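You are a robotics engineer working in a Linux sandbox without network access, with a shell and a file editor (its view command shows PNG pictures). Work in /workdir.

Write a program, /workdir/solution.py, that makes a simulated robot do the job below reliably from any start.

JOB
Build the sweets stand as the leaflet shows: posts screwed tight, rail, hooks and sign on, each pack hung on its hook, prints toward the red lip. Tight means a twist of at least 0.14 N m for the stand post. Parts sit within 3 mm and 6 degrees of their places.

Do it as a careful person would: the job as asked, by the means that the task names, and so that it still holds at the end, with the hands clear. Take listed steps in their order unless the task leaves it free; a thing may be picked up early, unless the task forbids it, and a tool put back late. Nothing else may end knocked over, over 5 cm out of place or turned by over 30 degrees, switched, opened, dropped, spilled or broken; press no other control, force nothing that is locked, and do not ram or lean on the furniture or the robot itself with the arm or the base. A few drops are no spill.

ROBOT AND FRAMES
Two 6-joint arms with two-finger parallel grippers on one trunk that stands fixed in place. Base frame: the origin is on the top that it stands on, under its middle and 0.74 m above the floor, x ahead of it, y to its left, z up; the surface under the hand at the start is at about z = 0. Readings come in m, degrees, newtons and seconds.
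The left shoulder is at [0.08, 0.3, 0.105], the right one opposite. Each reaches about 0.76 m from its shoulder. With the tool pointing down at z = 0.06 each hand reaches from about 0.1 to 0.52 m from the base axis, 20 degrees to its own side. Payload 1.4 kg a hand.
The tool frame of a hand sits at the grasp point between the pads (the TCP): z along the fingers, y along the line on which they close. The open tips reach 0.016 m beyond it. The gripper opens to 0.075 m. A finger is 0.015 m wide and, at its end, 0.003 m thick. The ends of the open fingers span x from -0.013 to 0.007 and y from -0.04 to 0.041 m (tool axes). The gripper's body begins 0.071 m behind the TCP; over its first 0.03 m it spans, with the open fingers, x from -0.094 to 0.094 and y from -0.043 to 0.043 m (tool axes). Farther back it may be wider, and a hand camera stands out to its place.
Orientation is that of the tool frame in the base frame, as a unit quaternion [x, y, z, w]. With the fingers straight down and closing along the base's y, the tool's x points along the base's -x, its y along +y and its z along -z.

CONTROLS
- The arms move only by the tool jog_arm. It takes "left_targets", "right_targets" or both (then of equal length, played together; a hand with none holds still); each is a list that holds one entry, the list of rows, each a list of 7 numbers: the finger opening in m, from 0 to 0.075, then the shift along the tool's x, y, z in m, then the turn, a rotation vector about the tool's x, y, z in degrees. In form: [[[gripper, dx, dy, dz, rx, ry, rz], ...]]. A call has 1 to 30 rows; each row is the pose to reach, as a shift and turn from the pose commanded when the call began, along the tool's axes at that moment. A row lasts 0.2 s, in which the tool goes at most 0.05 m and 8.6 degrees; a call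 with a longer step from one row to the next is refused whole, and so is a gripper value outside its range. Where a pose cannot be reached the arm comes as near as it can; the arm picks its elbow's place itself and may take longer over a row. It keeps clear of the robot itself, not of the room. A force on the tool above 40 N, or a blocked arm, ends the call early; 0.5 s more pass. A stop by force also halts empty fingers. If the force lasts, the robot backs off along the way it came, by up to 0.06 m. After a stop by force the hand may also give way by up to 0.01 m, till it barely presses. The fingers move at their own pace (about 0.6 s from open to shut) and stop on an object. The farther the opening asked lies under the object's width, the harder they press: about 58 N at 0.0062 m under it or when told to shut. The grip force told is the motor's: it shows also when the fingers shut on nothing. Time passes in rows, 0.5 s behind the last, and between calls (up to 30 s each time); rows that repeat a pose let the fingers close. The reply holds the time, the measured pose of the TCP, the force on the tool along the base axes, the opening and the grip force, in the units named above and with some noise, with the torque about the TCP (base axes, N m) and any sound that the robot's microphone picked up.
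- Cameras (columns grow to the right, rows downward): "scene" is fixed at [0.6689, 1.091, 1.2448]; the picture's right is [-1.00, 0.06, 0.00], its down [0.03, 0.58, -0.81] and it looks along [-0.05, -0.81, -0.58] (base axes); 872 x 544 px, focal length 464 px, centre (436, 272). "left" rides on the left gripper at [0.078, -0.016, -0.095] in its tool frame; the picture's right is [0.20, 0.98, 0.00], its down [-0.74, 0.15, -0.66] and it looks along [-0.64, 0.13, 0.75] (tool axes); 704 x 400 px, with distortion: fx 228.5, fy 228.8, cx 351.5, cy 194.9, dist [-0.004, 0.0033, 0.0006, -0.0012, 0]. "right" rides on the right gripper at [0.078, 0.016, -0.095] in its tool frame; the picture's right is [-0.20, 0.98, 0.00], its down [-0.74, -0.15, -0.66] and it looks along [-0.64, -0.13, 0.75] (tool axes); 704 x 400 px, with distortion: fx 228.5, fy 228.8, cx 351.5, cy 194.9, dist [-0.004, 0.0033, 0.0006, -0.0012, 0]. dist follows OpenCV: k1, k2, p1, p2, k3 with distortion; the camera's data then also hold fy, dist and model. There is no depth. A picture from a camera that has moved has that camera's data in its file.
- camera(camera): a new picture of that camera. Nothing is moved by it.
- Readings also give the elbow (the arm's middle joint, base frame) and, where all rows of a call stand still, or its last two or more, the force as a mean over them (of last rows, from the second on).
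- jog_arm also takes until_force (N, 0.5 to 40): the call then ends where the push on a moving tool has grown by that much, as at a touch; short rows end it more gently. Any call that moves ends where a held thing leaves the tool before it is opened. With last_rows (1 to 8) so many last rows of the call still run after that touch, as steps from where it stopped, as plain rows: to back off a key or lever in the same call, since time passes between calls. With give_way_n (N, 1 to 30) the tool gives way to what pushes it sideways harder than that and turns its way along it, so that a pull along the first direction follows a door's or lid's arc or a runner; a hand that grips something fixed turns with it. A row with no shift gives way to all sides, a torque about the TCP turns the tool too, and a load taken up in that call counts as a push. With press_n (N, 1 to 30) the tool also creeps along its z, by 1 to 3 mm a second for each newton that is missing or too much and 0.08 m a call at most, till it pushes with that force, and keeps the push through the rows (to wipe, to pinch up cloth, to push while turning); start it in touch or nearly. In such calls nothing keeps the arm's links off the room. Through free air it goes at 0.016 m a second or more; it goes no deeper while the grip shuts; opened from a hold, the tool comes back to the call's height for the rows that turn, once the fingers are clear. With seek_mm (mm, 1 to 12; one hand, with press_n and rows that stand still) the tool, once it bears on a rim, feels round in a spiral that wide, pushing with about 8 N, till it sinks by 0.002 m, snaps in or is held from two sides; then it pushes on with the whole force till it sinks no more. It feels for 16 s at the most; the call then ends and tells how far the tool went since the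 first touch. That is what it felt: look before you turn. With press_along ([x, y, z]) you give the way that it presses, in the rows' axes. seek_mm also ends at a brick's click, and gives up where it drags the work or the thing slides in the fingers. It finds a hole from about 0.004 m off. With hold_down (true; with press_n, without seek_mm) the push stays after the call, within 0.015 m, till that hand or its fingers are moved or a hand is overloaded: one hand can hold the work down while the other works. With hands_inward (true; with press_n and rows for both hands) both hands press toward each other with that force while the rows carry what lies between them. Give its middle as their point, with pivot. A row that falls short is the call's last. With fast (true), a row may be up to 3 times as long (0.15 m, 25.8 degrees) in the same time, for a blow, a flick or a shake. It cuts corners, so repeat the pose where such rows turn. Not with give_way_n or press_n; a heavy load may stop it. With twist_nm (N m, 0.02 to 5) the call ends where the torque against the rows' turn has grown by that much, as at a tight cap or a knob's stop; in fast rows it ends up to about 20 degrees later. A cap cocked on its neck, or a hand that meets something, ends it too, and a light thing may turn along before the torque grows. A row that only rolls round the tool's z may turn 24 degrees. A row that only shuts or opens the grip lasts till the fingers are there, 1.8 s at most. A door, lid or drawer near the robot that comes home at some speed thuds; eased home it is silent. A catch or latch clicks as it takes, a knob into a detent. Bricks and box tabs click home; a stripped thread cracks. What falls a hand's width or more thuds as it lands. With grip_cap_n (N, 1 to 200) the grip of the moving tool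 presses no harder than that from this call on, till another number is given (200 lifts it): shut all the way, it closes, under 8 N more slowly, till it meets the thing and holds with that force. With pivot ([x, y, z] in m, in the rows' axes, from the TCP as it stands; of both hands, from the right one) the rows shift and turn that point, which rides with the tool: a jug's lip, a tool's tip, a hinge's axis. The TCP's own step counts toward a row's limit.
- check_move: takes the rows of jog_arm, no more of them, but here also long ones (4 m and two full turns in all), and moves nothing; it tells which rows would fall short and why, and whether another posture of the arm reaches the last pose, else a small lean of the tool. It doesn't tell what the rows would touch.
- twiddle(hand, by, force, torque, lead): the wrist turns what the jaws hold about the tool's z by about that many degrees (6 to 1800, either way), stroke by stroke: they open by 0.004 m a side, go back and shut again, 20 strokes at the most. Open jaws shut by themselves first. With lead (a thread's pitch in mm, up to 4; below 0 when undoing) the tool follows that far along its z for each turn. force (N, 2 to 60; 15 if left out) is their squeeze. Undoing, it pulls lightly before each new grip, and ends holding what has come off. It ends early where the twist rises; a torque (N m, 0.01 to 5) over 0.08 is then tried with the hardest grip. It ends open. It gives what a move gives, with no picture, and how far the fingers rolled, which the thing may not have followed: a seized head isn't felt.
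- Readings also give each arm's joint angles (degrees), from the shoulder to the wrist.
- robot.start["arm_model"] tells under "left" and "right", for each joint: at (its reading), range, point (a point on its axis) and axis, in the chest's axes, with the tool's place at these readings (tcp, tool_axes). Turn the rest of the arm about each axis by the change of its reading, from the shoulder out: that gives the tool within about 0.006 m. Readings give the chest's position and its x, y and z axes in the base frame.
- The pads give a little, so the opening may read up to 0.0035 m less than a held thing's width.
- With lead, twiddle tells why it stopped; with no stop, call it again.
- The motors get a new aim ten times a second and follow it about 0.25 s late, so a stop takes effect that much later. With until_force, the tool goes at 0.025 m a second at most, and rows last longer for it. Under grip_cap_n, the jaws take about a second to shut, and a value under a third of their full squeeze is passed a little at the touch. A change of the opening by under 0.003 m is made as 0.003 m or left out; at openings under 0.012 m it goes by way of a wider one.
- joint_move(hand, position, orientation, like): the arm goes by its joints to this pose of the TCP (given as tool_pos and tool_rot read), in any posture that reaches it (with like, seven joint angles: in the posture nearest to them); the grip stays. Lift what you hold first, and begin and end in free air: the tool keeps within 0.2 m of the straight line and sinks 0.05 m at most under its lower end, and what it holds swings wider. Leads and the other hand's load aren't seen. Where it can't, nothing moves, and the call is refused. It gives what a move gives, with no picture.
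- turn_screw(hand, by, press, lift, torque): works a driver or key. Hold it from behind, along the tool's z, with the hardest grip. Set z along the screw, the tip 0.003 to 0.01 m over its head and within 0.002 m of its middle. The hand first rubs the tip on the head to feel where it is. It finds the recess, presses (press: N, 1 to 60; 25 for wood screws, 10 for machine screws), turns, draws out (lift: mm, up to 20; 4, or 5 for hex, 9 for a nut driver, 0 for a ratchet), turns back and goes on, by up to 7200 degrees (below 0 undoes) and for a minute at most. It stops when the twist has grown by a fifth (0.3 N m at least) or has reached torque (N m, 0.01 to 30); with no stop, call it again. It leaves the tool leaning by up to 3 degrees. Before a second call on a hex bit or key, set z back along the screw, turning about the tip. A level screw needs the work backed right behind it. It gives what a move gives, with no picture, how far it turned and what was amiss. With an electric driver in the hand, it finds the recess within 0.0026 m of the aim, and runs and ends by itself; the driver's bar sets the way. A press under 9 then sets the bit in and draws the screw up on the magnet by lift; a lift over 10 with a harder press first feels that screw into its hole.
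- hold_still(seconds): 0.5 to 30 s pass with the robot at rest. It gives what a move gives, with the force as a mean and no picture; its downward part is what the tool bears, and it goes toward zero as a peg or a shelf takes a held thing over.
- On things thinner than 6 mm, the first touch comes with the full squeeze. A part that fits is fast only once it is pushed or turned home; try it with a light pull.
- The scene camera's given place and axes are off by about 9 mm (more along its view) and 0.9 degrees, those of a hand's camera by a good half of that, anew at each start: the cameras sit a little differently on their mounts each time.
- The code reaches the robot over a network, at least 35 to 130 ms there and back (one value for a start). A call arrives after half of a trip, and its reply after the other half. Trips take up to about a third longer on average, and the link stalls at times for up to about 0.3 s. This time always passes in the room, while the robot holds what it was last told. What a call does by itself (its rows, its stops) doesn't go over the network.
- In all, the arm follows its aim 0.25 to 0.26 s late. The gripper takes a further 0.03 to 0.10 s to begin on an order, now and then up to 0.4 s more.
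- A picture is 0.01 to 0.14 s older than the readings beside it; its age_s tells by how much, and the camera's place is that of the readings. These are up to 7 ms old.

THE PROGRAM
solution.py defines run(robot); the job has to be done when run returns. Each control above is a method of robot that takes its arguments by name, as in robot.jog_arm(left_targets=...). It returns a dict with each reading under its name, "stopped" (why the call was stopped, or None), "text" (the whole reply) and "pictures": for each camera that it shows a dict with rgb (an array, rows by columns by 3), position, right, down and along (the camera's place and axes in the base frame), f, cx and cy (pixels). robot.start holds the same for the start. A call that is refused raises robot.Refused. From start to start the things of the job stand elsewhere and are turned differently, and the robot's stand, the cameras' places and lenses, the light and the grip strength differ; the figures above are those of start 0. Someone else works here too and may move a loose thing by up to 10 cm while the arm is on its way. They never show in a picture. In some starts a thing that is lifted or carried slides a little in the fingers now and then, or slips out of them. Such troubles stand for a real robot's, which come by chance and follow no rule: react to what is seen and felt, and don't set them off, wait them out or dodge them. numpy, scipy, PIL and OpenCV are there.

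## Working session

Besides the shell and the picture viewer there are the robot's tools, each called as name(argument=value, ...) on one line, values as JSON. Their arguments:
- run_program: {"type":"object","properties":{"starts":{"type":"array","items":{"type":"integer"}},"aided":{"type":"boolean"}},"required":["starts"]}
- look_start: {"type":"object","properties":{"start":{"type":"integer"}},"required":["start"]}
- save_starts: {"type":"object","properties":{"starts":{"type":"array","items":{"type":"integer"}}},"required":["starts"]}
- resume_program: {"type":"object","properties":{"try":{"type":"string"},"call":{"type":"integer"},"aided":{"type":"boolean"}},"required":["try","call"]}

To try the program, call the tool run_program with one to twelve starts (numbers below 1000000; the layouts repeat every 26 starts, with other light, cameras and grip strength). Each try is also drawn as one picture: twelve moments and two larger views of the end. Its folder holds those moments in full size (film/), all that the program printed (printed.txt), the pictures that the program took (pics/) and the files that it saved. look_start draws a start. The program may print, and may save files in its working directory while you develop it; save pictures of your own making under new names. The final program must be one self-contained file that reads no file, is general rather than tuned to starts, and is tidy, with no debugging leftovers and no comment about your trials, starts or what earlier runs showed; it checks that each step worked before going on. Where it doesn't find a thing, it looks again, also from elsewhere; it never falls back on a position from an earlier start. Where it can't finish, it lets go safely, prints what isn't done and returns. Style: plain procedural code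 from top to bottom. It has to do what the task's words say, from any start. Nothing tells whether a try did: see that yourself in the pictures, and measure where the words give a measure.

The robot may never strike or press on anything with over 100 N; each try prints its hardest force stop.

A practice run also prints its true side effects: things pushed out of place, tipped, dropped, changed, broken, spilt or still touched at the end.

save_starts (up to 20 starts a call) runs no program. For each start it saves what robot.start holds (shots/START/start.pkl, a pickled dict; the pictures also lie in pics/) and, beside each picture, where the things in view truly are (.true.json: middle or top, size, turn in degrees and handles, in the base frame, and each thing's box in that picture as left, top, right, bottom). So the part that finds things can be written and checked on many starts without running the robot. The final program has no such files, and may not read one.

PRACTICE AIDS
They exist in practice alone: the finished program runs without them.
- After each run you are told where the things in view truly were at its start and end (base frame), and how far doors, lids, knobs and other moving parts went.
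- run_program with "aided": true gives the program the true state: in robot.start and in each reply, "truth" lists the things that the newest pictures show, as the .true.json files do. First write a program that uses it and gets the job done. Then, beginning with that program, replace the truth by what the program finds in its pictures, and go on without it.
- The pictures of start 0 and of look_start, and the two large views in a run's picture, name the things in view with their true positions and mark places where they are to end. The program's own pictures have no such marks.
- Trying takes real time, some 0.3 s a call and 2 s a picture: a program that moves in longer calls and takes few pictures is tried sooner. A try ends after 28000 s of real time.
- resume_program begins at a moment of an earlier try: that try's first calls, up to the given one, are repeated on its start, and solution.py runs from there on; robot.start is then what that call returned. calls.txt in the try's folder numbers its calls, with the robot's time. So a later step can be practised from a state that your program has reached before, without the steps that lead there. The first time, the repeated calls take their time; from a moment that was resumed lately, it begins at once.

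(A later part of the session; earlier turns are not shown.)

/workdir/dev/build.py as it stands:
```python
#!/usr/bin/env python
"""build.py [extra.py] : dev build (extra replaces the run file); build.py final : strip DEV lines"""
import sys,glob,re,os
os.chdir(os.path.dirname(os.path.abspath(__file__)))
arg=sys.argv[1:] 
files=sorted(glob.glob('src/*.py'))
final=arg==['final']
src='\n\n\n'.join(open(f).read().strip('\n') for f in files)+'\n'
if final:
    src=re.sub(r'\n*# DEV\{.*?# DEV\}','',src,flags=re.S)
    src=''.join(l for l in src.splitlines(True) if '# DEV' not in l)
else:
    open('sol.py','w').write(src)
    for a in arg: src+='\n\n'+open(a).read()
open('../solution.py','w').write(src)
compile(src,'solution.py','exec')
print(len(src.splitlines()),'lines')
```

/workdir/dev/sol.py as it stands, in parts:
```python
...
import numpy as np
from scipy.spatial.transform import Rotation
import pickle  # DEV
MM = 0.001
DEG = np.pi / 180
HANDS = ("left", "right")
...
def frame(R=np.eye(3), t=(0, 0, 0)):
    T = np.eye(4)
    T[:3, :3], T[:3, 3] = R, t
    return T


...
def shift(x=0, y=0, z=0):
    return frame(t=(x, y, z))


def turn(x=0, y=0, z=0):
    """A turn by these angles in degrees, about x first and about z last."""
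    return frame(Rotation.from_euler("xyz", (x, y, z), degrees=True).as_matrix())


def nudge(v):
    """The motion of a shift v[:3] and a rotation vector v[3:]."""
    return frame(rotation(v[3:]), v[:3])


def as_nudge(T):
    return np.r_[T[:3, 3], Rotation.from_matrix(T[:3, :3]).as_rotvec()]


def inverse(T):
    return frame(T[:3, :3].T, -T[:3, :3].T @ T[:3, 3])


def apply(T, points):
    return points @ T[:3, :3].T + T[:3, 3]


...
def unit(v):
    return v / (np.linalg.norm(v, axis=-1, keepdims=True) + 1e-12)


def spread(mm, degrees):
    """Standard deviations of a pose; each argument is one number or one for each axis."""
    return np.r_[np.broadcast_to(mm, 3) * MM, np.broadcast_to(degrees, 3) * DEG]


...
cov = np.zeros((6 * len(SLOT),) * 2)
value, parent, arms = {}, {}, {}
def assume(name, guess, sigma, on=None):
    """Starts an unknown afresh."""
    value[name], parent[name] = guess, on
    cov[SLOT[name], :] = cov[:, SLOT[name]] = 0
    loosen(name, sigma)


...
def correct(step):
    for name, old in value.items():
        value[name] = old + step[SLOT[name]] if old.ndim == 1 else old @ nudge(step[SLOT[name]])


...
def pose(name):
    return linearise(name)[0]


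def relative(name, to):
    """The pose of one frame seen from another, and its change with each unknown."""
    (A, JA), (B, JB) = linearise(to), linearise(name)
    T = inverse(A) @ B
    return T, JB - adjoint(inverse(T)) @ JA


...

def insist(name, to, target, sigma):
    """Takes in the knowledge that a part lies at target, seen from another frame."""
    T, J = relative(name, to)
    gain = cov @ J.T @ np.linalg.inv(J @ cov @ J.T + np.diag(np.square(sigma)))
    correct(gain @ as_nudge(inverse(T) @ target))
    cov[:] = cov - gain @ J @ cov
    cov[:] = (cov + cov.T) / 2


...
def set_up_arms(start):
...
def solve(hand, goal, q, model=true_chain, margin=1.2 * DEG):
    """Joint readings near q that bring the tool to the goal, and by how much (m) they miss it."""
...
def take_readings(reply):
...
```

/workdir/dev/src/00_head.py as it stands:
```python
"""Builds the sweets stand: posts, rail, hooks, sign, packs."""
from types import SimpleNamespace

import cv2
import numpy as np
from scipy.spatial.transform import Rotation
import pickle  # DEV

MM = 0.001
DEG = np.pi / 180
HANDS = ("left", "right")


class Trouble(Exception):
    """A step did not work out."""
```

View /workdir/v/a.png

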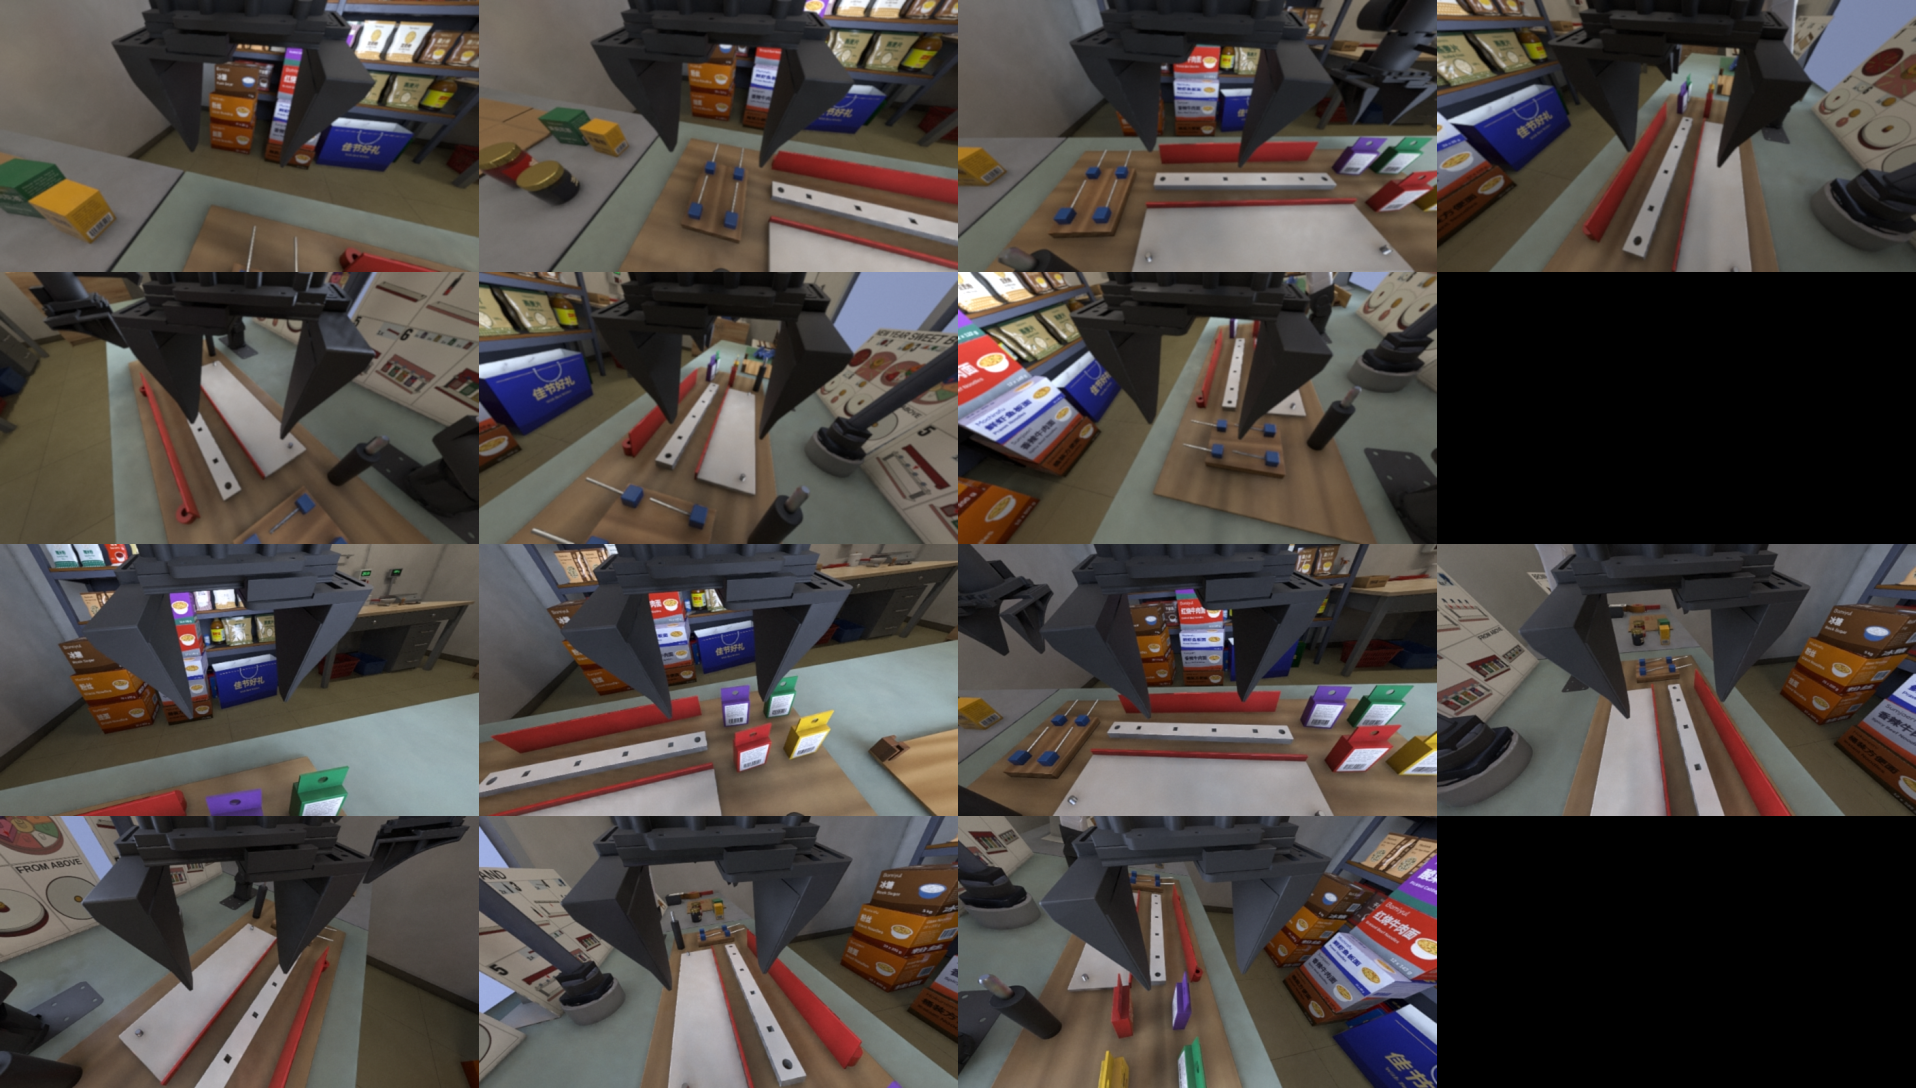

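View /workdir/v/b.png

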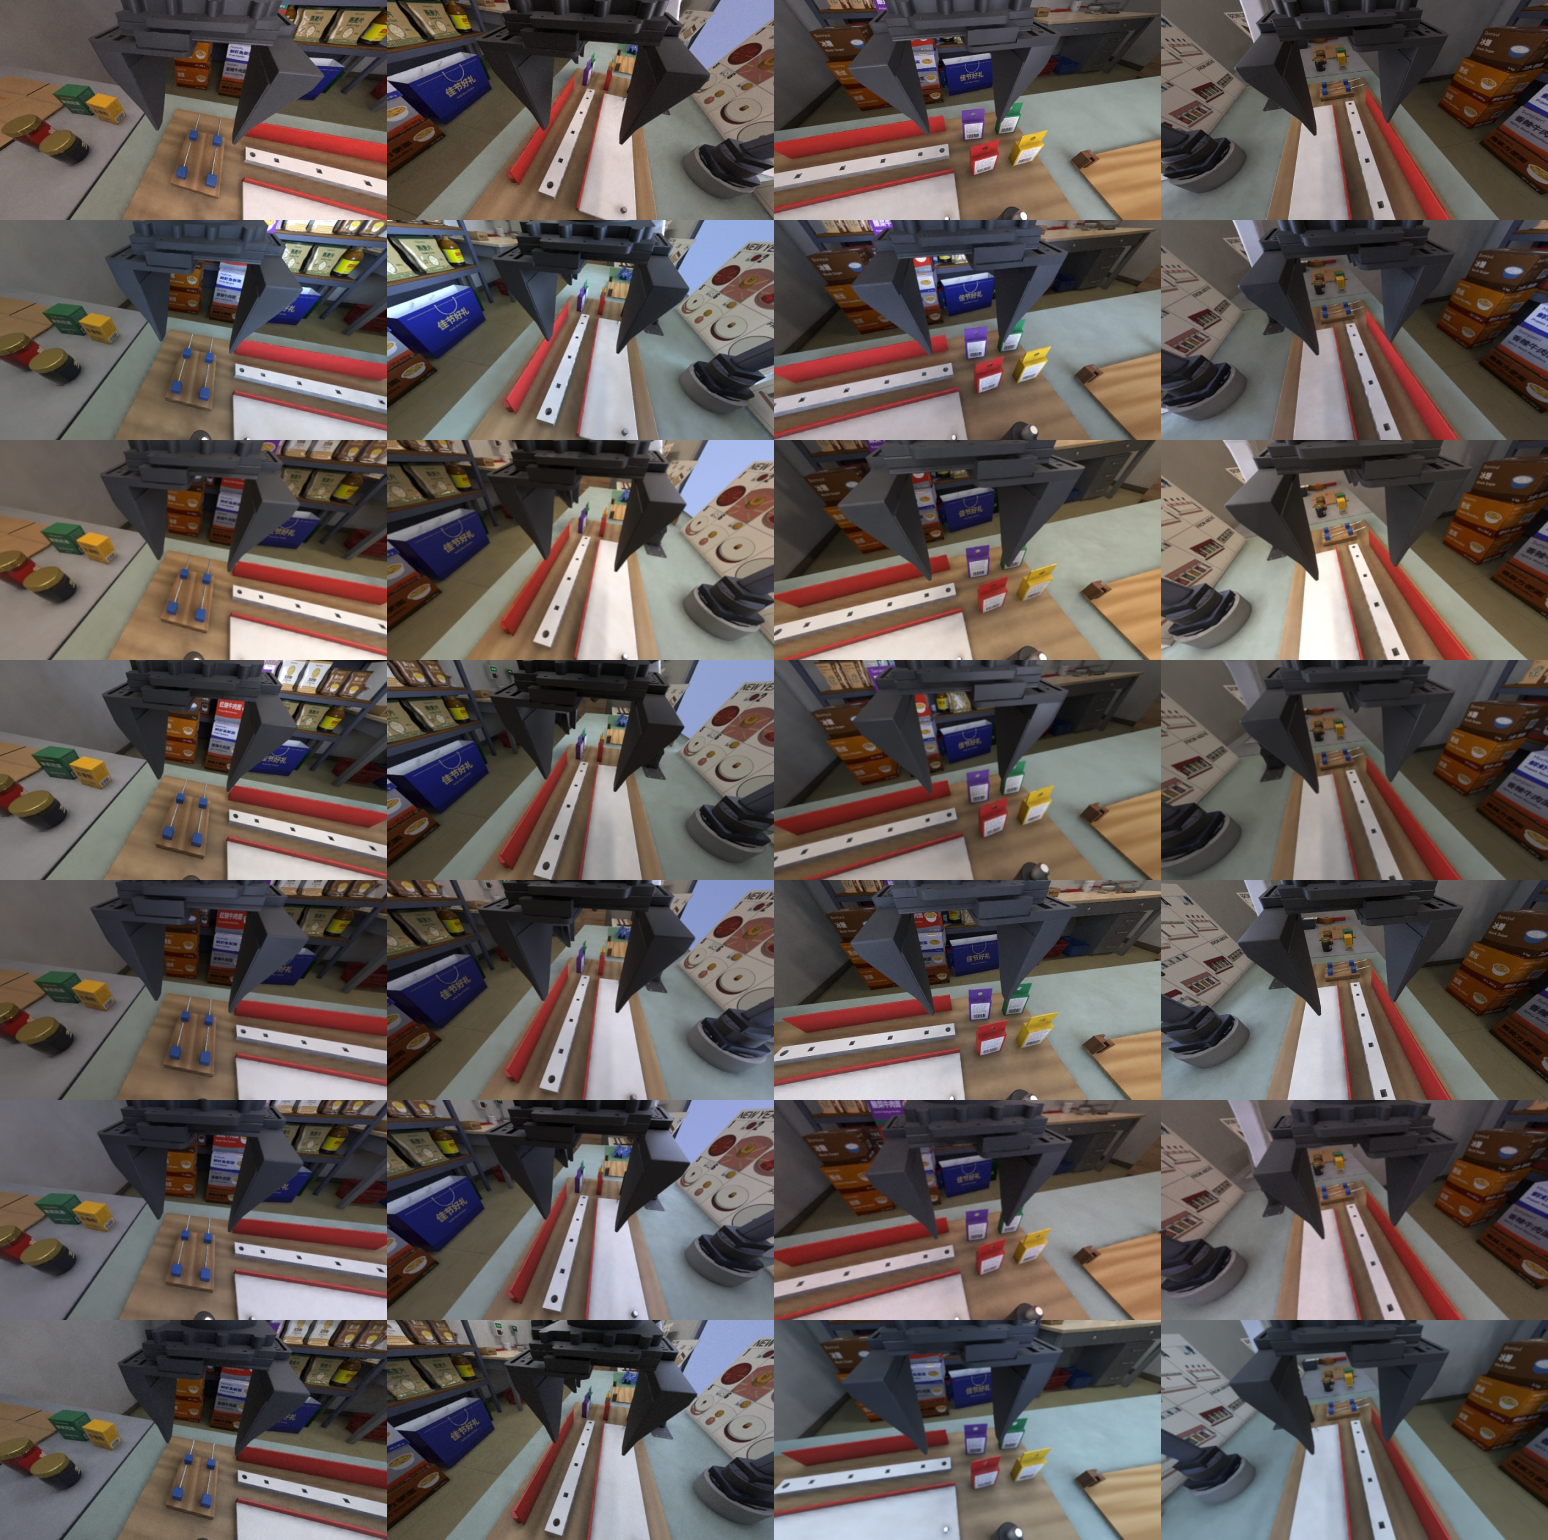

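```bash
cd /workdir/dev; sed -i 's/^from scipy.spatial.transform import Rotation/from scipy.spatial import ConvexHull\nfrom scipy.spatial.transform import Rotation/' src/00_head.py
cat > src/20_parts.py <<'E'
# ---------------------------------------------------------------- shapes
# Parts are made of convex solids, given in mm. A part's x points to its front, its z up.

def solid(colour, corners):
    """A convex solid, with points along its edges and the normals of the two faces that meet there."""
    corners = np.array(corners, float) * MM
    hull = ConvexHull(corners)
    edges = []
    for face, others in enumerate(hull.neighbors):
        for k, other in enumerate(others):
            one, two = hull.equations[[face, other], :3]
            if face < other and one @ two < 0.9999:
                edges += edge_points(*corners[np.delete(hull.simplices[face], k)], one, two)
    return SimpleNamespace(colour=colour, corners=corners, edges=np.array(edges),
                           planes=np.unique(hull.equations.round(7), axis=0))


def edge_points(a, b, one, two):
    count = int(np.linalg.norm(b - a) / (3 * MM)) + 1
    return [(a + (b - a) * (i + 0.5) / count, unit(b - a), one, two) for i in range(count)]


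def box(colour, xs, ys, zs):
    return solid(colour, [(x, y, z) for x in xs for y in ys for z in zs])


def circle(centre, radius, normal=(0, 0, 1), sides=20):
    normal = unit(np.array(normal, float))
    u = np.cross((0, 1, 0), normal)
    angles = (np.arange(sides) + 0.5) * 2 * np.pi / sides
    radius = radius * 2 / (1 + np.cos(np.pi / sides)) if sides > 4 else radius * np.sqrt(2)
    return centre + radius * (np.outer(np.cos(angles), u) + np.outer(np.sin(angles), np.cross(normal, u)))


def cylinder(colour, a, b, radius, end_radius=None):
    axis = np.subtract(b, a)
    return solid(colour, np.r_[circle(a, radius, axis), circle(b, end_radius or radius, axis)])


def hole(colour, centre, radius, normal=(0, 0, 1), sides=20):
    """The rim of a hole in a face of that colour. It counts as an outline with the hole outside."""
    rim, normal = circle(centre, radius, normal, sides) * MM, np.array(normal, float)
    edges = [point for a, b in zip(rim, np.roll(rim, -1, 0))
             for point in edge_points(a, b, normal, unit(np.cross(normal, b - a)))]
    return SimpleNamespace(colour=colour, edges=np.array(edges))


def shape(solids, holes=()):
    pieces = list(solids) + list(holes)
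    edges = np.concatenate([piece.edges for piece in pieces])
    counts = [len(piece.edges) for piece in pieces]
    return SimpleNamespace(solids=solids, colour=solids[0].colour, edges=edges,
                           corners=np.concatenate([one.corners for one in solids]),
                           edge_colour=np.repeat([piece.colour for piece in pieces], counts),
                           is_rim=np.repeat(np.arange(len(pieces)) >= len(solids), counts))


def pack_shape(colour):
    return shape([box(colour, (-10, 10), (-25, 25), (0, 66)), box(colour, (-1, 1), (-25, 25), (66, 95))],
                 [hole(colour, (side, 0, 84), 4.4, (side, 0, 0)) for side in (-1, 1)])


BOARD_TOP = 8 * MM
STUD_X, STUD_Y, PLATE, STUD_TOP = -27, 165, 10, 21.5
POST_BODY, POST_TOP, RAIL_HEIGHT = 96, 128, 16
HOOK_Y = (117, 39, -39, -117)
PACKS = ("purple", "yellow", "green", "red")
ROD = np.array([(9, 0, 7), (62, 0, 15.3)])
SHAPES = {
    "foot": shape([box("white", (-49.5, 45.5), (-185, 185), (0, PLATE)),
                   box("red", (45.5, 49.5), (-185, 185), (0, 21.5))]
                  + [cylinder("metal", (STUD_X, y, PLATE), (STUD_X, y, STUD_TOP), 3.9) for y in (-STUD_Y, STUD_Y)]),
    "rail": shape([box("white", (-15, 15), (-180, 180), (0, RAIL_HEIGHT))],
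                  [hole("white", (0, y, RAIL_HEIGHT), 5.7) for y in (-STUD_Y, STUD_Y)]
                  + [hole("white", (0, y, RAIL_HEIGHT), 4.35, sides=4) for y in HOOK_Y]),
    "sign": shape([box("red", (-13.3, -10.1), (-178, 178), (0, 58))]
                  + [cylinder("red", (0, y, 0), (0, y, 22), 12.3) for y in (-STUD_Y, STUD_Y)],
                  [hole("red", (0, y, 22), 5.4) for y in (-STUD_Y, STUD_Y)]),
    "post": shape([cylinder("black", (0, 0, 0), (0, 0, POST_BODY), 13),
                   cylinder("metal", (0, 0, POST_BODY), (0, 0, 124), 5),
                   cylinder("metal", (0, 0, 124), (0, 0, POST_TOP), 5, 3)]),
    "hook": shape([box("blue", (-8.8, 8.8), (-8.8, 8.8), (0, 17.8)), cylinder("metal", *ROD, 1.5)]),
    **{colour + " pack": pack_shape(colour) for colour in PACKS}}
KIND = {"foot": "foot", "rail": "rail", "sign": "sign",
        **{colour + " pack": colour + " pack" for colour in PACKS},
        **{f"post {i + 1}": "post" for i in range(2)}, **{f"hook {i + 1}": "hook" for i in range(4)}}

# The hand in its tool frame. A finger's y counts outward from its pad.
FINGER = [solid("black", [(8.5, 0, 17), (-6, 0, 17), (7, 3.5, 15), (-6, 3, 16), (8.5, 0, -12), (7.5, 7.6, -12),
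                          (-22, 0, -3), (-28, 0, -12), (-26, 7.6, -12)]),
          solid("black", [(8.5, 0, -12), (7.5, 7.6, -12), (-28, 0, -12), (-26, 7.6, -12), (-44, 0, -35),
                          (8.5, 23, -48), (-44, 23, -48), (8.5, 0, -64), (8.5, 26, -64), (-50, 0, -64), (-50, 26, -64)])]
FINGER_EDGES = np.array([[(6.2, 3, 13.4), (6.7, 7.1, -11.5)], [(6.7, 7.1, -11.5), (7.2, 21.9, -48)],
                         [(7.9, 0, 16.1), (-5.2, 0, 16.4)], [(-5.2, 0, 16.4), (-21.4, 0, -3)],
                         [(-21.4, 0, -3), (-43.3, 0, -35)]]) * MM
PALM = [box("black", (-75, 0), (-55, 55), (-101, -60)), box("black", (-80, -5), (-35, 35), (-190, -101))]
CAMERA_BODY = box("black", (-5, 94), (-43, 43), (-135, -78))


def inside(one, points):
    """How far the points lie inside a solid; below zero outside."""
    return -(points @ one.planes[:, :3].T + one.planes[:, 3]).max(1)


def crossed(one, eye, points):
    """Whether the lines of sight from the eye to the points pass through a solid."""
    start = one.planes[:, :3] @ eye + one.planes[:, 3] + 0.25 * MM
    slope = (points - eye) @ one.planes[:, :3].T
    share = -start / np.where(slope == 0, 1e-12, slope)
    return np.where(slope < 0, share, 0).max(1) < np.where(slope >= 0, share, 1).min(1).clip(max=1)
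E
cat > src/50_vision.py <<'E'
# ---------------------------------------------------------------- pictures

def ramp(x, zero, one):
    return np.clip((x - zero) / (one - zero), 0, 1)


def colour_maps(rgb):
    """For each colour, how well each pixel fits it, from 0 to 1."""
    hsv = cv2.cvtColor(rgb / 255, cv2.COLOR_RGB2HSV)
    hue, tint, light = hsv[..., 0], hsv[..., 1], hsv[..., 2]

    def coloured(middle, width, least):
        return ramp(np.abs((hue - middle + 180) % 360 - 180), width + 6, width - 2) * ramp(tint, least - 0.1, least + 0.05)

    return {"white": ramp(tint, 0.35, 0.22) * ramp(light, 0.25, 0.35), "black": ramp(light, 0.35, 0.25) * ramp(tint, 0.45, 0.3),
            "metal": np.ones_like(hue), "red": coloured(355, 14, 0.5), "yellow": coloured(50, 9, 0.65), "green": coloured(150, 28, 0.45),
            "blue": coloured(218, 18, 0.4), "purple": coloured(272, 25, 0.35)}


def make_view(hand, picture):
    rgb = cv2.GaussianBlur(picture["rgb"].astype(np.float32), (0, 0), 0.6)
    return SimpleNamespace(hand=hand, camera=hand + " camera", rgb=rgb, maps=colour_maps(rgb), size=rgb.shape[1::-1],
                           focal=np.array([picture["f"], picture.get("fy", picture["f"])]),
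                           centre=np.array([picture["cx"], picture["cy"]]), dist=picture.get("dist", np.zeros(5)))


def project(view, points):
    """Pixels of points in the camera's frame."""
    x, y = (points[:, :2] / np.maximum(points[:, 2:], 0.005)).T
    k1, k2, p1, p2, k3 = view.dist
    r2 = np.minimum(x * x + y * y, 5)
    radial = 1 + r2 * (k1 + r2 * (k2 + r2 * k3))
    return np.c_[x * radial + 2 * p1 * x * y + p2 * (r2 + 2 * x * x),
                 y * radial + p1 * (r2 + 2 * y * y) + 2 * p2 * x * y] * view.focal + view.centre


def pixel_slopes(view, X, points, normals):
    """How far the points move along these picture directions as their frame X is nudged."""
    seen = apply(X, points)
    flat = normals * view.focal / seen[:, 2:]
    along = np.c_[flat, -(flat * seen[:, :2]).sum(1) / seen[:, 2]] @ X[:3, :3]
    return np.c_[along, np.cross(points, along)]


def hand_solids(T, width, with_camera=True):
    """The solids of a hand at the pose T, each with its pose."""
    fingers = [(one, T @ frame(np.diag([1, side, 1]), (0, side * width / 2, 0))) for side in (-1, 1) for one in FINGER]
    return fingers + [(one, T) for one in PALM + [CAMERA_BODY] * with_camera]


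def screens(view, but):
    """All solids that may hide a part, with their poses seen from the camera."""
    back = inverse(pose(view.camera))
    found = [pair for hand in HANDS for pair in hand_solids(back @ pose(hand), arms[hand].width, hand != view.hand)]
    for name in KIND:
        if name in value and name != but:
            X = back @ pose(name)
            found += [(one, X) for one in SHAPES[KIND[name]].solids]
    return found


def unhidden(solids, points):
    """Which points (camera's frame) no solid hides."""
    free = np.ones(len(points), bool)
    for one, X in solids:
        back = inverse(X)
        free[free] = ~crossed(one, back[:3, 3], apply(back, points[free]))
    return free


def outline(view, model, X, others, spacing=3):
    """The edge points of a part at X that show in the picture, with their outward directions there."""
    points, tangents, one, two = model.edges.transpose(1, 0, 2)
    eye = unit(inverse(X)[:3, 3] - points)
    a, b = (eye * one).sum(1), (eye * two).sum(1)
    border = np.where(model.is_rim, a > 0.2, (a > 0) != (b > 0))
    crease = ~model.is_rim & (np.minimum(a, b) > 0.15) & ((one * two).sum(1) < 0.5)
    seen = apply(X, points)
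    pixels = project(view, seen)
    keep = np.flatnonzero((border | crease) & (seen[:, 2] > 0.03)
                          & (pixels > 4).all(1) & (pixels < np.subtract(view.size, 5)).all(1))
    keep = keep[np.unique(pixels[keep] // spacing @ (1, 1000), return_index=True)[1]]
    keep = keep[unhidden([(one, X) for one in model.solids] + others, seen[keep])]
    along = unit(project(view, apply(X, points[keep] + 0.1 * MM * tangents[keep])) - pixels[keep])
    normals = np.c_[-along[:, 1], along[:, 0]]
    outward = np.where(model.is_rim[:, None], two, one + two)[keep]
    outward = project(view, apply(X, points[keep] + 0.1 * MM * outward)) - pixels[keep]
    normals *= np.sign((normals * outward).sum(1, keepdims=True) + 1e-9)
    return SimpleNamespace(points=points[keep], pixels=pixels[keep], normals=normals, border=border[keep],
                           colours=model.edge_colour[keep], rim=model.is_rim[keep])


def profiles(image, pixels, normals, steps):
    """The image along the normal of each point, averaged over three pixels along its edge."""
    total = 0
    for side in (-1, 0, 1):
        at = (pixels + side * normals[:, ::-1] * (1, -1))[:, None] + steps[:, None] * normals[:, None]
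        total = total + cv2.remap(image, at.astype(np.float32), None, cv2.INTER_CUBIC, borderMode=cv2.BORDER_REPLICATE)
    return total / 3


def match_edges(view, line, reach):
    """For each point, how far along its normal the best edge with the right colour inside lies, and its quality."""
    steps = np.arange(-2 * int(reach.max() + 4), 2 * int(reach.max() + 4) + 1) / 2
    rgb = profiles(view.rgb, line.pixels, line.normals, steps)
    slope = np.linalg.norm(np.roll(rgb, -1, 1) - np.roll(rgb, 1, 1), axis=2)
    fit = np.ones_like(slope)
    for colour in set(line.colours):
        chosen = line.colours == colour
        fit[chosen] = profiles(view.maps[colour], line.pixels[chosen], line.normals[chosen], steps).clip(0, 1)
    within, beyond = (np.maximum(np.roll(fit, 3 * side, 1), np.roll(fit, 5 * side, 1)) for side in (1, -1))
    beyond = np.minimum(np.roll(fit, -3, 1), np.roll(fit, -5, 1))
    quality = ramp(slope, 3, 14) * within * np.where(line.border[:, None], 1 - 0.5 * beyond, 0.5 * beyond)
    before, after = np.roll(slope, 1, 1), np.roll(slope, -1, 1)
    quality *= (slope >= before) & (slope > after) & (np.abs(steps) <= reach[:, None])
    best = np.arange(len(slope)), (quality * np.sqrt(slope) * np.exp(-2 * (steps / reach[:, None]) ** 2)).argmax(1)
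    bend = np.minimum(before[best] - 2 * slope[best] + after[best], -1e-6)
    return steps[best[1]] + (0.25 * (before[best] - after[best]) / bend).clip(-0.5, 0.5), quality[best]


def fit_edges(view, trace, expected, doubt, start=None):
    """Fits a pose (camera's frame) to the picture's edges. trace(X) gives the outline at the pose X."""
    X, prior = (expected if start is None else start), np.linalg.inv(doubt)
    for limit in (12, 7, 4, 3, 2) if start is None else (7, 5, 4, 3, 2):
        line = trace(X)
        if len(line.points) < 8:
            return None
        J = pixel_slopes(view, X, line.points, line.normals)
        reach = np.minimum(limit, 2 + 3 * np.sqrt(((J @ doubt) * J).sum(1)))
        offsets, quality = match_edges(view, line, reach)
        targets = line.pixels + offsets[:, None] * line.normals
        for _ in range(3):
            miss = ((targets - project(view, apply(X, line.points))) * line.normals).sum(1)
            J = pixel_slopes(view, X, line.points, line.normals)
            weight = quality * (quality > 0.15) / (1 + (miss / (0.25 * reach)) ** 2) / (0.35 * reach) ** 2
            H, pull = J.T @ (J * weight[:, None]), J.T @ (weight * miss)
            last, X = X, X @ nudge(np.linalg.solve(H + prior, pull + prior @ as_nudge(inverse(X) @ expected)))
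    noise = np.linalg.inv(H + np.diag(spread(200, 60) ** -2))
    good = (quality > 0.15) & (np.abs(miss) < 1.3)
    return SimpleNamespace(pose=X, measured=last @ nudge(noise @ pull), noise=noise, line=line, good=good,
                           support=good[line.border].mean() if line.border.any() else 0)


def fit_part(view, name, start=None):
    expected, J = relative(name, view.camera)
    model, others = SHAPES[KIND[name]], screens(view, name)
    return fit_edges(view, lambda X: outline(view, model, X, others), expected, J @ cov @ J.T, start)


def fit_fingers(view):
    """The open fingers show how the camera sits on its hand."""
    shares = np.linspace(0.1, 0.9, 9)[:, None, None]
    ends = np.concatenate([(FINGER_EDGES + (0, arms[view.hand].width / 2, 0)) * (1, side, 1) for side in (-1, 1)])
    points = (ends[:, 0] + shares * (ends[:, 1] - ends[:, 0])).reshape(-1, 3)
    tangents = np.tile(ends[:, 1] - ends[:, 0], (len(shares), 1))

    def trace(X):
        pixels = project(view, apply(X, points))
        along = unit(project(view, apply(X, points + 0.01 * tangents)) - pixels)
        return SimpleNamespace(points=points, pixels=pixels, normals=along[:, ::-1] * (1, -1),
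                               border=np.ones(len(points), bool), colours=np.full(len(points), "metal"))

    expected, J = relative(view.hand, view.camera)
    doubt = J @ cov @ J.T
    starts = [expected] + [shift(*way * side * 5 * MM) @ expected for way in np.eye(3) for side in (-1, 1)] * bool(doubt.trace() > 1e-4)
    return max((fit_edges(view, trace, expected, doubt, start) for start in starts), key=lambda fit: fit.support)


def believe(name, view, fit):
    insist(name, view.camera, fit.measured, fit.noise + np.diag(spread(0.15, 0.03) ** 2))
E
python - <<'E'
s=open('src/30_belief.py').read()
a=s.index('def insist')
s=s[:a]+'''def insist(name, to, target, noise):
    """Takes in the knowledge that one frame lies at target, seen from another."""
    total = np.zeros(len(cov))
    for _ in range(3):
        T, J = relative(name, to)
        gain = cov @ J.T @ np.linalg.inv(J @ cov @ J.T + noise)
        step = gain @ (as_nudge(inverse(T) @ target) + J @ total) - total
        correct(step)
        total += step
    cov[:] = cov - gain @ J @ cov
    cov[:] = (cov + cov.T) / 2
'''
open('src/30_belief.py','w').write(s)
E
./build.py
cat > dv.py <<'E'
from sol import *
import sol
np.set_printoptions(precision=2,suppress=True,linewidth=200)
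TRUE={'foot':(.225,-.034,.008,0),'rail':(.325,-.034,.008,-1),'sign':(.4,-.034,.008,1),'post 1':(.17,.211,.008,0),'post 2':(.17,-.279,.008,0),
'hook 1':(.25,.211,.026,0),'hook 2':(.25,.266,.026,0),'hook 3':(.335,.211,.026,0),'hook 4':(.335,.266,.026,0),
'red pack':(.27,-.279,.008,4),'yellow pack':(.27,-.369,.008,2),'purple pack':(.355,-.279,.008,-5),'green pack':(.355,-.369,.008,-3)}
TRUE={k:shift(*v[:3])@turn(z=v[3]) for k,v in TRUE.items()}
def reset(st):
    value.clear();parent.clear();cov[:]=0;set_up_arms(st)
def overlay(rgb,fits,s=2):
    im=cv2.resize(np.clip(rgb,0,255).astype(np.uint8)[:,:,::-1],None,fx=s,fy=s,interpolation=cv2.INTER_CUBIC)
    for f in fits:
        if f is None: continue
        for p,g,b in zip(f.line.pixels,f.good,f.line.border): cv2.circle(im,tuple(np.round(((p+.5)*s-.5)*16).astype(int)),int(10+3*s),((0,255,0) if b else (255,255,0)) if g else ((255,0,255) if b else (0,128,255)),-1,cv2.LINE_AA,4)
    return np.ascontiguousarray(im[::-1,::-1])
E
cat > t1.py <<'E'
from dv import *
import sys,time
res={}
for s in (1,2,4,5,6,7,8,9):
    st,V=pickle.load(open(f'../runs/015_start{s}/views.pkl','rb'));reset(st)
    for n,X in TRUE.items(): assume(n,X,spread((.4,.4,.1),(.03,.03,.4)))
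    ims=[];t=time.time();out=[]
    for k in (2,1,3,4,5,6,0,9,8,10,11,12,13,7):
        h,r,p=V[k];take_readings(r);view=make_view(h,p)
        ff=fit_fingers(view)
        if ff.support>.6: believe(h,view,ff)
        fits=[ff];txt=''
        for n in KIND:
            f=fit_part(view,n)
            if f and k in(2,9) and n=='foot':
                X=relative(n,view.camera)[0]
                f=max([fit_part(view,n,turn(a,b)@X) for a in(-6,-3,0,3,6) for b in(-4,-2,0,2,4)],key=lambda f:f.support if f else 0)
            if f:
                fits.append(f);txt+=' %s%s:%.2f'%(n[:2],n[-1],f.support)
                if f.support>.5: believe(n,view,f)
        if s in(1,9): print(k,'%.2f'%ff.support,txt)
        ims.append(overlay(view.rgb,fits,1));out.append((h,p,pose(view.camera),{n:pose(n) for n in list(KIND)+list(HANDS)}))
    res[s]=out
    print(s,'%.1fs'%(time.time()-t),[np.round(value[h+' zero']/DEG,1) for h in HANDS])
    if s==9: cv2.imwrite('../v/a.png',np.vstack([np.hstack([ims[i],ims[i+7]]) for i in(0,1,3,5)]))
pickle.dump(res,open('t1.pkl','wb'))
E
python t1.py
```

```text
597 lines
2 0.90  fot:0.98 ral:0.99 sin:0.97 puk:0.55 yek:0.46 grk:0.56 rek:0.71 po1:0.79 ho1:1.00 ho2:0.93 ho3:1.00 ho4:1.00
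1 0.89  fot:0.99 ral:0.88 sin:0.94 ho1:0.80 ho2:0.93 ho3:0.97 ho4:0.87
3 0.89  fot:0.89 ral:0.79 sin:0.95 puk:0.38 yek:0.15 grk:0.21 rek:0.62
4 0.96  fot:0.95 ral:0.91 sin:0.93 po1:0.75 po2:0.81 ho1:0.82 ho2:0.62 ho3:1.00
5 0.94  fot:0.78 ral:0.75 sin:0.93 puk:0.39 yek:0.25 grk:0.15 rek:0.66 po1:0.90 po2:0.91 ho1:0.61 ho3:0.77 ho4:1.00
6 0.94  fot:0.79 ral:0.82 sin:0.88 po1:0.14 ho1:0.31 ho2:0.33 ho3:0.49 ho4:0.44
0 0.83  sin:0.71 ho3:0.50 ho4:0.53
9 0.93  fot:1.00 ral:0.98 sin:0.99 puk:0.83 yek:0.65 grk:0.74 rek:0.79 po1:1.00 ho1:1.00 ho2:0.95 ho3:0.97 ho4:1.00
8 0.97  fot:1.00 ral:1.00 sin:0.99 puk:0.87 yek:0.73 grk:0.56 rek:0.82
10 0.97  fot:1.00 ral:0.89 sin:1.00 ho1:0.96 ho2:1.00 ho3:0.96 ho4:0.96
11 0.97  fot:0.99 ral:1.00 sin:1.00 po1:0.93 po2:0.74 ho3:1.00 ho4:1.00
12 0.93  fot:0.98 ral:0.92 sin:0.92 po1:0.96 ho1:1.00 ho2:1.00 ho3:0.96 ho4:1.00
13 0.92  fot:0.78 ral:0.95 sin:0.99 puk:0.80 yek:0.84 grk:0.74 rek:0.70 po2:0.84
7 0.94  sin:0.80 puk:0.96 grk:0.72
1 5.3s [array([-0.3,  1.3,  0.7, -0.3,  0.4,  1.8]), array([ 0.7,  0.3, -1.1, -1.9,  0.3, -0.2])]
2 5.3s [array([-1.4,  4.5,  1.4, -0.6,  0.6,  0.9]), array([0.1, 0.4, 0.3, 1.8, 1.5, 0.8])]
4 5.5s [array([-0.4,  3.8, -2.7,  2.3, -1.5, -0.8]), array([0.1, 0.4, 0.3, 0.4, 0.7, 1.9])]
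5 5.4s [array([-0.5,  2.3, -1.5,  0.8, -1.6,  0.3]), array([-1.2,  0.1,  0.6,  2.5, -2.1,  2. ])]
6 5.7s [array([ 0.2,  0.4, -0.2, -3.4, -1.2, -1.3]), array([ 0.2,  1.3, -1.6, -1. , -0.3,  3.5])]
7 5.9s [array([-0.3,  1.2,  0.5, -0.6,  0. , -2.2]), array([-0.4,  0.4,  0.4,  1. ,  0.8, -3.1])]
8 5.8s [array([-0. ,  0.4,  1.3, -1.3, -0.2, -4. ]), array([-0.3,  0.8,  0.4,  0.9,  0.8,  2.2])]
2 0.53  fot:0.90 ral:0.97 sin:0.91 puk:0.74 yek:0.50 grk:0.71 rek:0.71 po1:0.96 po2:0.93 ho1:1.00 ho2:1.00 ho3:0.97 ho4:0.98
1 0.52  fot:0.99 ral:0.84 sin:0.94 ho1:0.55 ho2:0.87 ho3:1.00 ho4:0.97
3 0.58  fot:0.93 ral:0.78 sin:0.99 puk:0.71 yek:0.05 grk:0.18 rek:0.68 po2:1.00
4 0.97  fot:0.98 ral:0.95 sin:0.99 puk:0.78 grk:0.30 po1:0.90 po2:1.00 ho1:0.83
5 0.94  fot:0.95 ral:0.71 sin:0.92 puk:0.72 yek:0.00 grk:0.00 rek:0.81 po1:0.84 po2:1.00 ho1:0.69 ho3:0.79
6 0.94  fot:0.82 ral:0.83 sin:0.89 po1:0.72 ho1:0.62 ho2:0.51 ho3:0.59 ho4:0.60
0 0.86  sin:0.98 ho3:1.00 ho4:0.81
9 0.92  fot:0.72 ral:0.50 sin:0.73 puk:0.07 yek:0.13 grk:0.10 rek:0.11 po1:0.02 ho1:0.25 ho2:0.32 ho3:0.03 ho4:0.05
8 0.90  fot:0.80 ral:0.58 sin:0.81 puk:0.23 yek:0.20 grk:0.18 rek:0.13 po2:0.06
10 0.91  fot:0.77 ral:0.78 sin:0.92 po1:0.05 ho1:0.42 ho2:0.78 ho3:0.21 ho4:0.46
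11 0.83  fot:0.72 ral:0.71 sin:0.83 po1:0.13 po2:0.02 ho3:0.32 ho4:0.43
12 0.86  fot:0.85 ral:0.45 sin:0.69 po1:0.44 ho1:0.76 ho2:0.78 ho3:0.36 ho4:0.41
13 0.92  fot:0.60 ral:0.84 sin:0.76 puk:0.48 yek:0.40 grk:0.38 rek:0.30 po2:0.16 ho1:1.00 ho3:0.95
7 0.90  sin:0.85 puk:0.26 grk:0.17
9 5.6s [array([ 0.4,  0.5,  0.4, -1.7,  0.4,  0.2]), array([-0.8,  3.6, -1. ,  1.9, -0.1, -3. ])]
```

View /workdir/v/a.png

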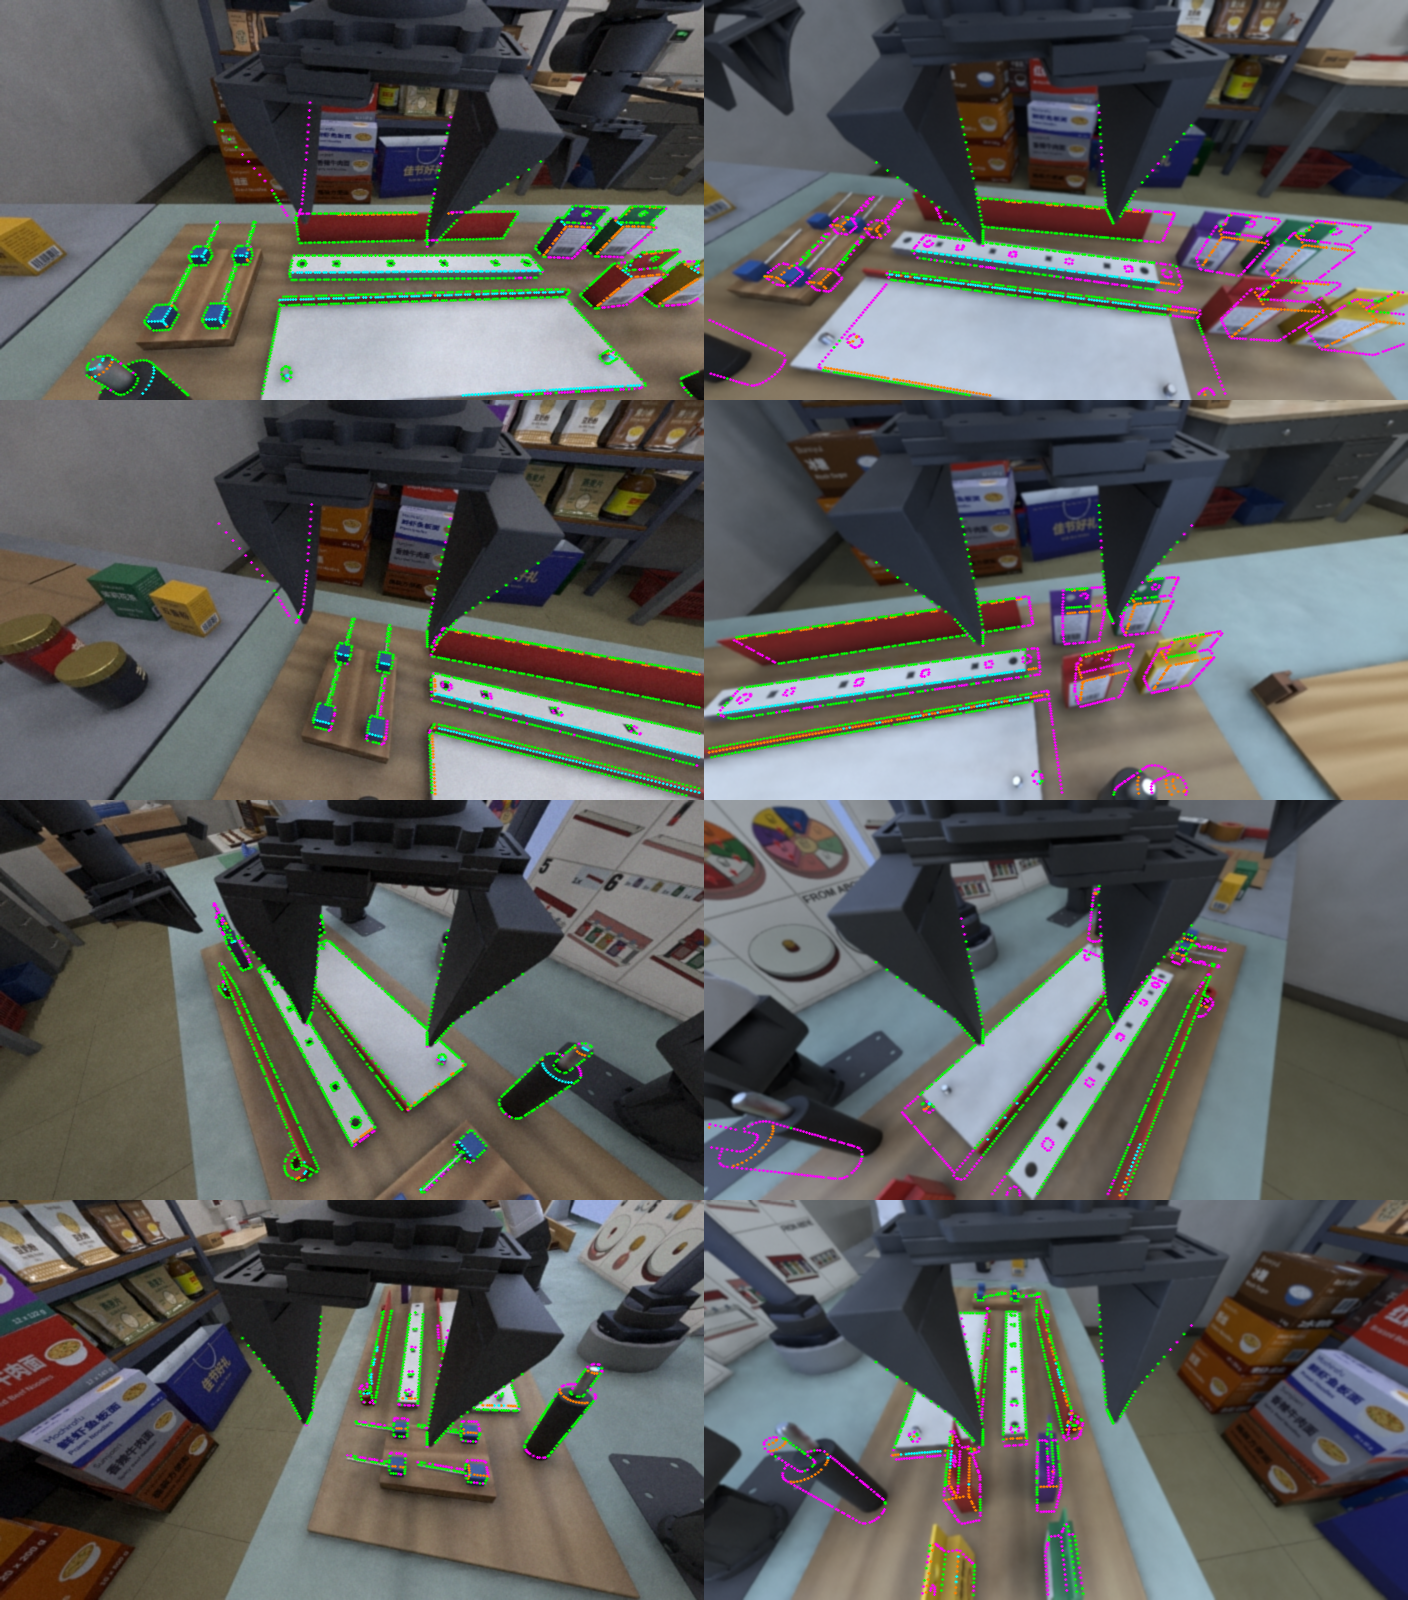

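```bash
cd /workdir/dev; cat > t2.py <<'E'
from dv import *
res=pickle.load(open('t1.pkl','rb'))
def fill(im,view,X,corners,val):
    P=apply(X,corners)
    if P[:,2].min()<.01:
        P=P[P[:,2]>.01]
        if len(P)<3: return
    cv2.fillConvexPoly(im,cv2.convexHull(project(view,P).astype(np.int32)),val)
cols=['wood','white','red','black','blue','yellow','green','purple','table','metal','x']
data={c:[] for c in cols};woods=[]
g=np.array([(x,y,0) for x in np.linspace(-1,1,30) for y in np.linspace(-1,1,60)])
for s,out in res.items():
  for i,(h,p,C,P) in enumerate(out):
    if s==9 and i>6: continue
    view=make_view(h,p);B=inverse(C);im=np.full((400,704),10,np.uint8)
    for pts,v in ((g*(.19,.42,0)+(.28,-.034,0),8),(g*(.155,.385,0)+(.285,-.034,.008),10),(g*(.14,.37,0)+(.285,-.034,.008),0)):
        Q=apply(B,pts);Q=Q[(Q[:,2]>.05)&(np.abs(Q[:,:2]/Q[:,2:]).max(1)<2)]
        if len(Q)>3: cv2.fillConvexPoly(im,cv2.convexHull(project(view,Q).astype(np.int32)),v)
    sol_=[(np.linalg.norm(apply(B@P[n],o.corners).mean(0))+(.1 if n=='foot' and o.colour=='white' else 0),B@P[n],o) for n in KIND for o in SHAPES[KIND[n]].solids]
    for d,X,o in sorted(sol_,key=lambda a:-a[0]): fill(im,view,X,o.corners,cols.index(o.colour))
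    for hh in HANDS:
        for o,X in hand_solids(B@P[hh],.075,hh!=h): fill(im,view,X,o.corners,10)
    w=view.rgb[cv2.erode((im==0).astype(np.uint8),np.ones((7,7)))>0]
    if len(w)<2000: continue
    w=np.median(w,0);woods.append(w)
    for k,c in enumerate(cols[:9]):
        px=view.rgb[cv2.erode((im==k).astype(np.uint8),np.ones((5,5)))>0]
        if len(px): px=px[np.random.default_rng(0).integers(len(px),size=min(len(px),300))];data[c].append(np.c_[px,px/w])
woods=np.array(woods);print(np.percentile(woods,[0,10,50,90,100],axis=0),np.percentile(woods/woods[:,1:2],[0,10,50,90,100],axis=0))
W=np.median(woods,0)
im=np.full((800,1600,3),128,np.uint8)
for c in cols[:9]:
    D=np.concatenate(data[c])
    for o,rgb in ((0,D[:,:3]),(1,D[:,3:]*W)):
        hsv=cv2.cvtColor((rgb/255).astype(np.float32)[None],cv2.COLOR_RGB2HSV)[0]
        if c in('red','wood'): hsv[:,0]=(hsv[:,0]+180)%360-180
        print(c,o,*[np.percentile(hsv[:,k],[3,15,50,85,97]).round(2 if k else 0) for k in range(3)])
        col={'wood':(60,110,160),'white':(255,255,255),'red':(0,0,255),'black':(0,0,0),'blue':(255,80,0),'yellow':(0,255,255),'green':(0,200,0),'purple':(200,0,160),'table':(200,255,200)}[c]
        for hh,ss,v in hsv[np.random.default_rng(0).integers(len(hsv),size=2500)]: cv2.circle(im,(int(400+800*o+390*ss*np.cos(hh*DEG)),int(400-390*ss*np.sin(hh*DEG))),1,col,-1)
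cv2.imwrite('../v/a.png',im)
E
python t2.py
```

```text
[[ 80.84  64.42  49.02]
 [ 98.88  78.04  59.28]
 [114.74  92.65  71.86]
 [137.71 107.06  83.52]
 [150.93 123.5  104.39]] [[1.16 1.   0.69]
 [1.19 1.   0.73]
 [1.26 1.   0.77]
 [1.31 1.   0.82]
 [1.35 1.   0.87]]
wood 0 [22. 25. 29. 31. 33.] [0.25 0.31 0.38 0.44 0.49] [0.3  0.36 0.44 0.54 0.63]
wood 1 [25. 27. 29. 31. 33.] [0.29 0.33 0.37 0.41 0.46] [0.32 0.38 0.45 0.51 0.57]
white 0 [  4.  16. 224. 325. 353.] [0.02 0.03 0.06 0.08 0.11] [0.4  0.63 0.78 0.9  0.97]
white 1 [  5.  18. 238. 321. 353.] [0.01 0.02 0.04 0.07 0.1 ] [0.4  0.7  0.77 0.84 0.91]
red 0 [-7. -1.  2.  5.  9.] [0.14 0.6  0.7  0.75 0.77] [0.29 0.39 0.53 0.68 0.8 ]
red 1 [-10.  -0.   2.   5.   9.] [0.14 0.61 0.69 0.74 0.77] [0.3  0.4  0.53 0.68 0.79]
black 0 [  4.  14.  28. 321. 355.] [0.03 0.07 0.16 0.32 0.43] [0.08 0.09 0.13 0.23 0.42]
black 1 [  5.  15.  30. 306. 354.] [0.04 0.06 0.15 0.3  0.41] [0.08 0.09 0.12 0.23 0.38]
blue 0 [ 26. 220. 222. 229. 258.] [0.19 0.43 0.58 0.64 0.68] [0.18 0.27 0.45 0.58 0.64]
blue 1 [ 27. 220. 222. 228. 257.] [0.19 0.42 0.58 0.65 0.69] [0.18 0.28 0.46 0.54 0.58]
yellow 0 [ 29.  38.  43. 162. 289.] [0.04 0.12 0.71 0.83 0.88] [0.27 0.39 0.59 0.82 0.96]
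yellow 1 [ 35.  39.  44. 218. 266.] [0.05 0.13 0.71 0.82 0.87] [0.3  0.38 0.56 0.82 0.99]
green 0 [ 44. 134. 153. 237. 319.] [0.04 0.08 0.4  0.6  0.65] [0.15 0.31 0.46 0.71 0.9 ]
green 1 [ 97. 141. 154. 234. 282.] [0.05 0.08 0.4  0.61 0.65] [0.15 0.3  0.46 0.71 0.95]
purple 0 [226. 254. 267. 286. 316.] [0.06 0.13 0.52 0.59 0.61] [0.18 0.28 0.46 0.68 0.85]
purple 1 [225. 248. 264. 281. 302.] [0.07 0.13 0.52 0.59 0.62] [0.18 0.27 0.47 0.69 0.88]
table 0 [ 56.  75. 128. 191. 208.] [0.02 0.05 0.07 0.11 0.15] [0.33 0.41 0.5  0.6  0.68]
table 1 [ 71.  94. 142. 176. 195.] [0.04 0.06 0.07 0.09 0.13] [0.33 0.43 0.5  0.58 0.65]
```

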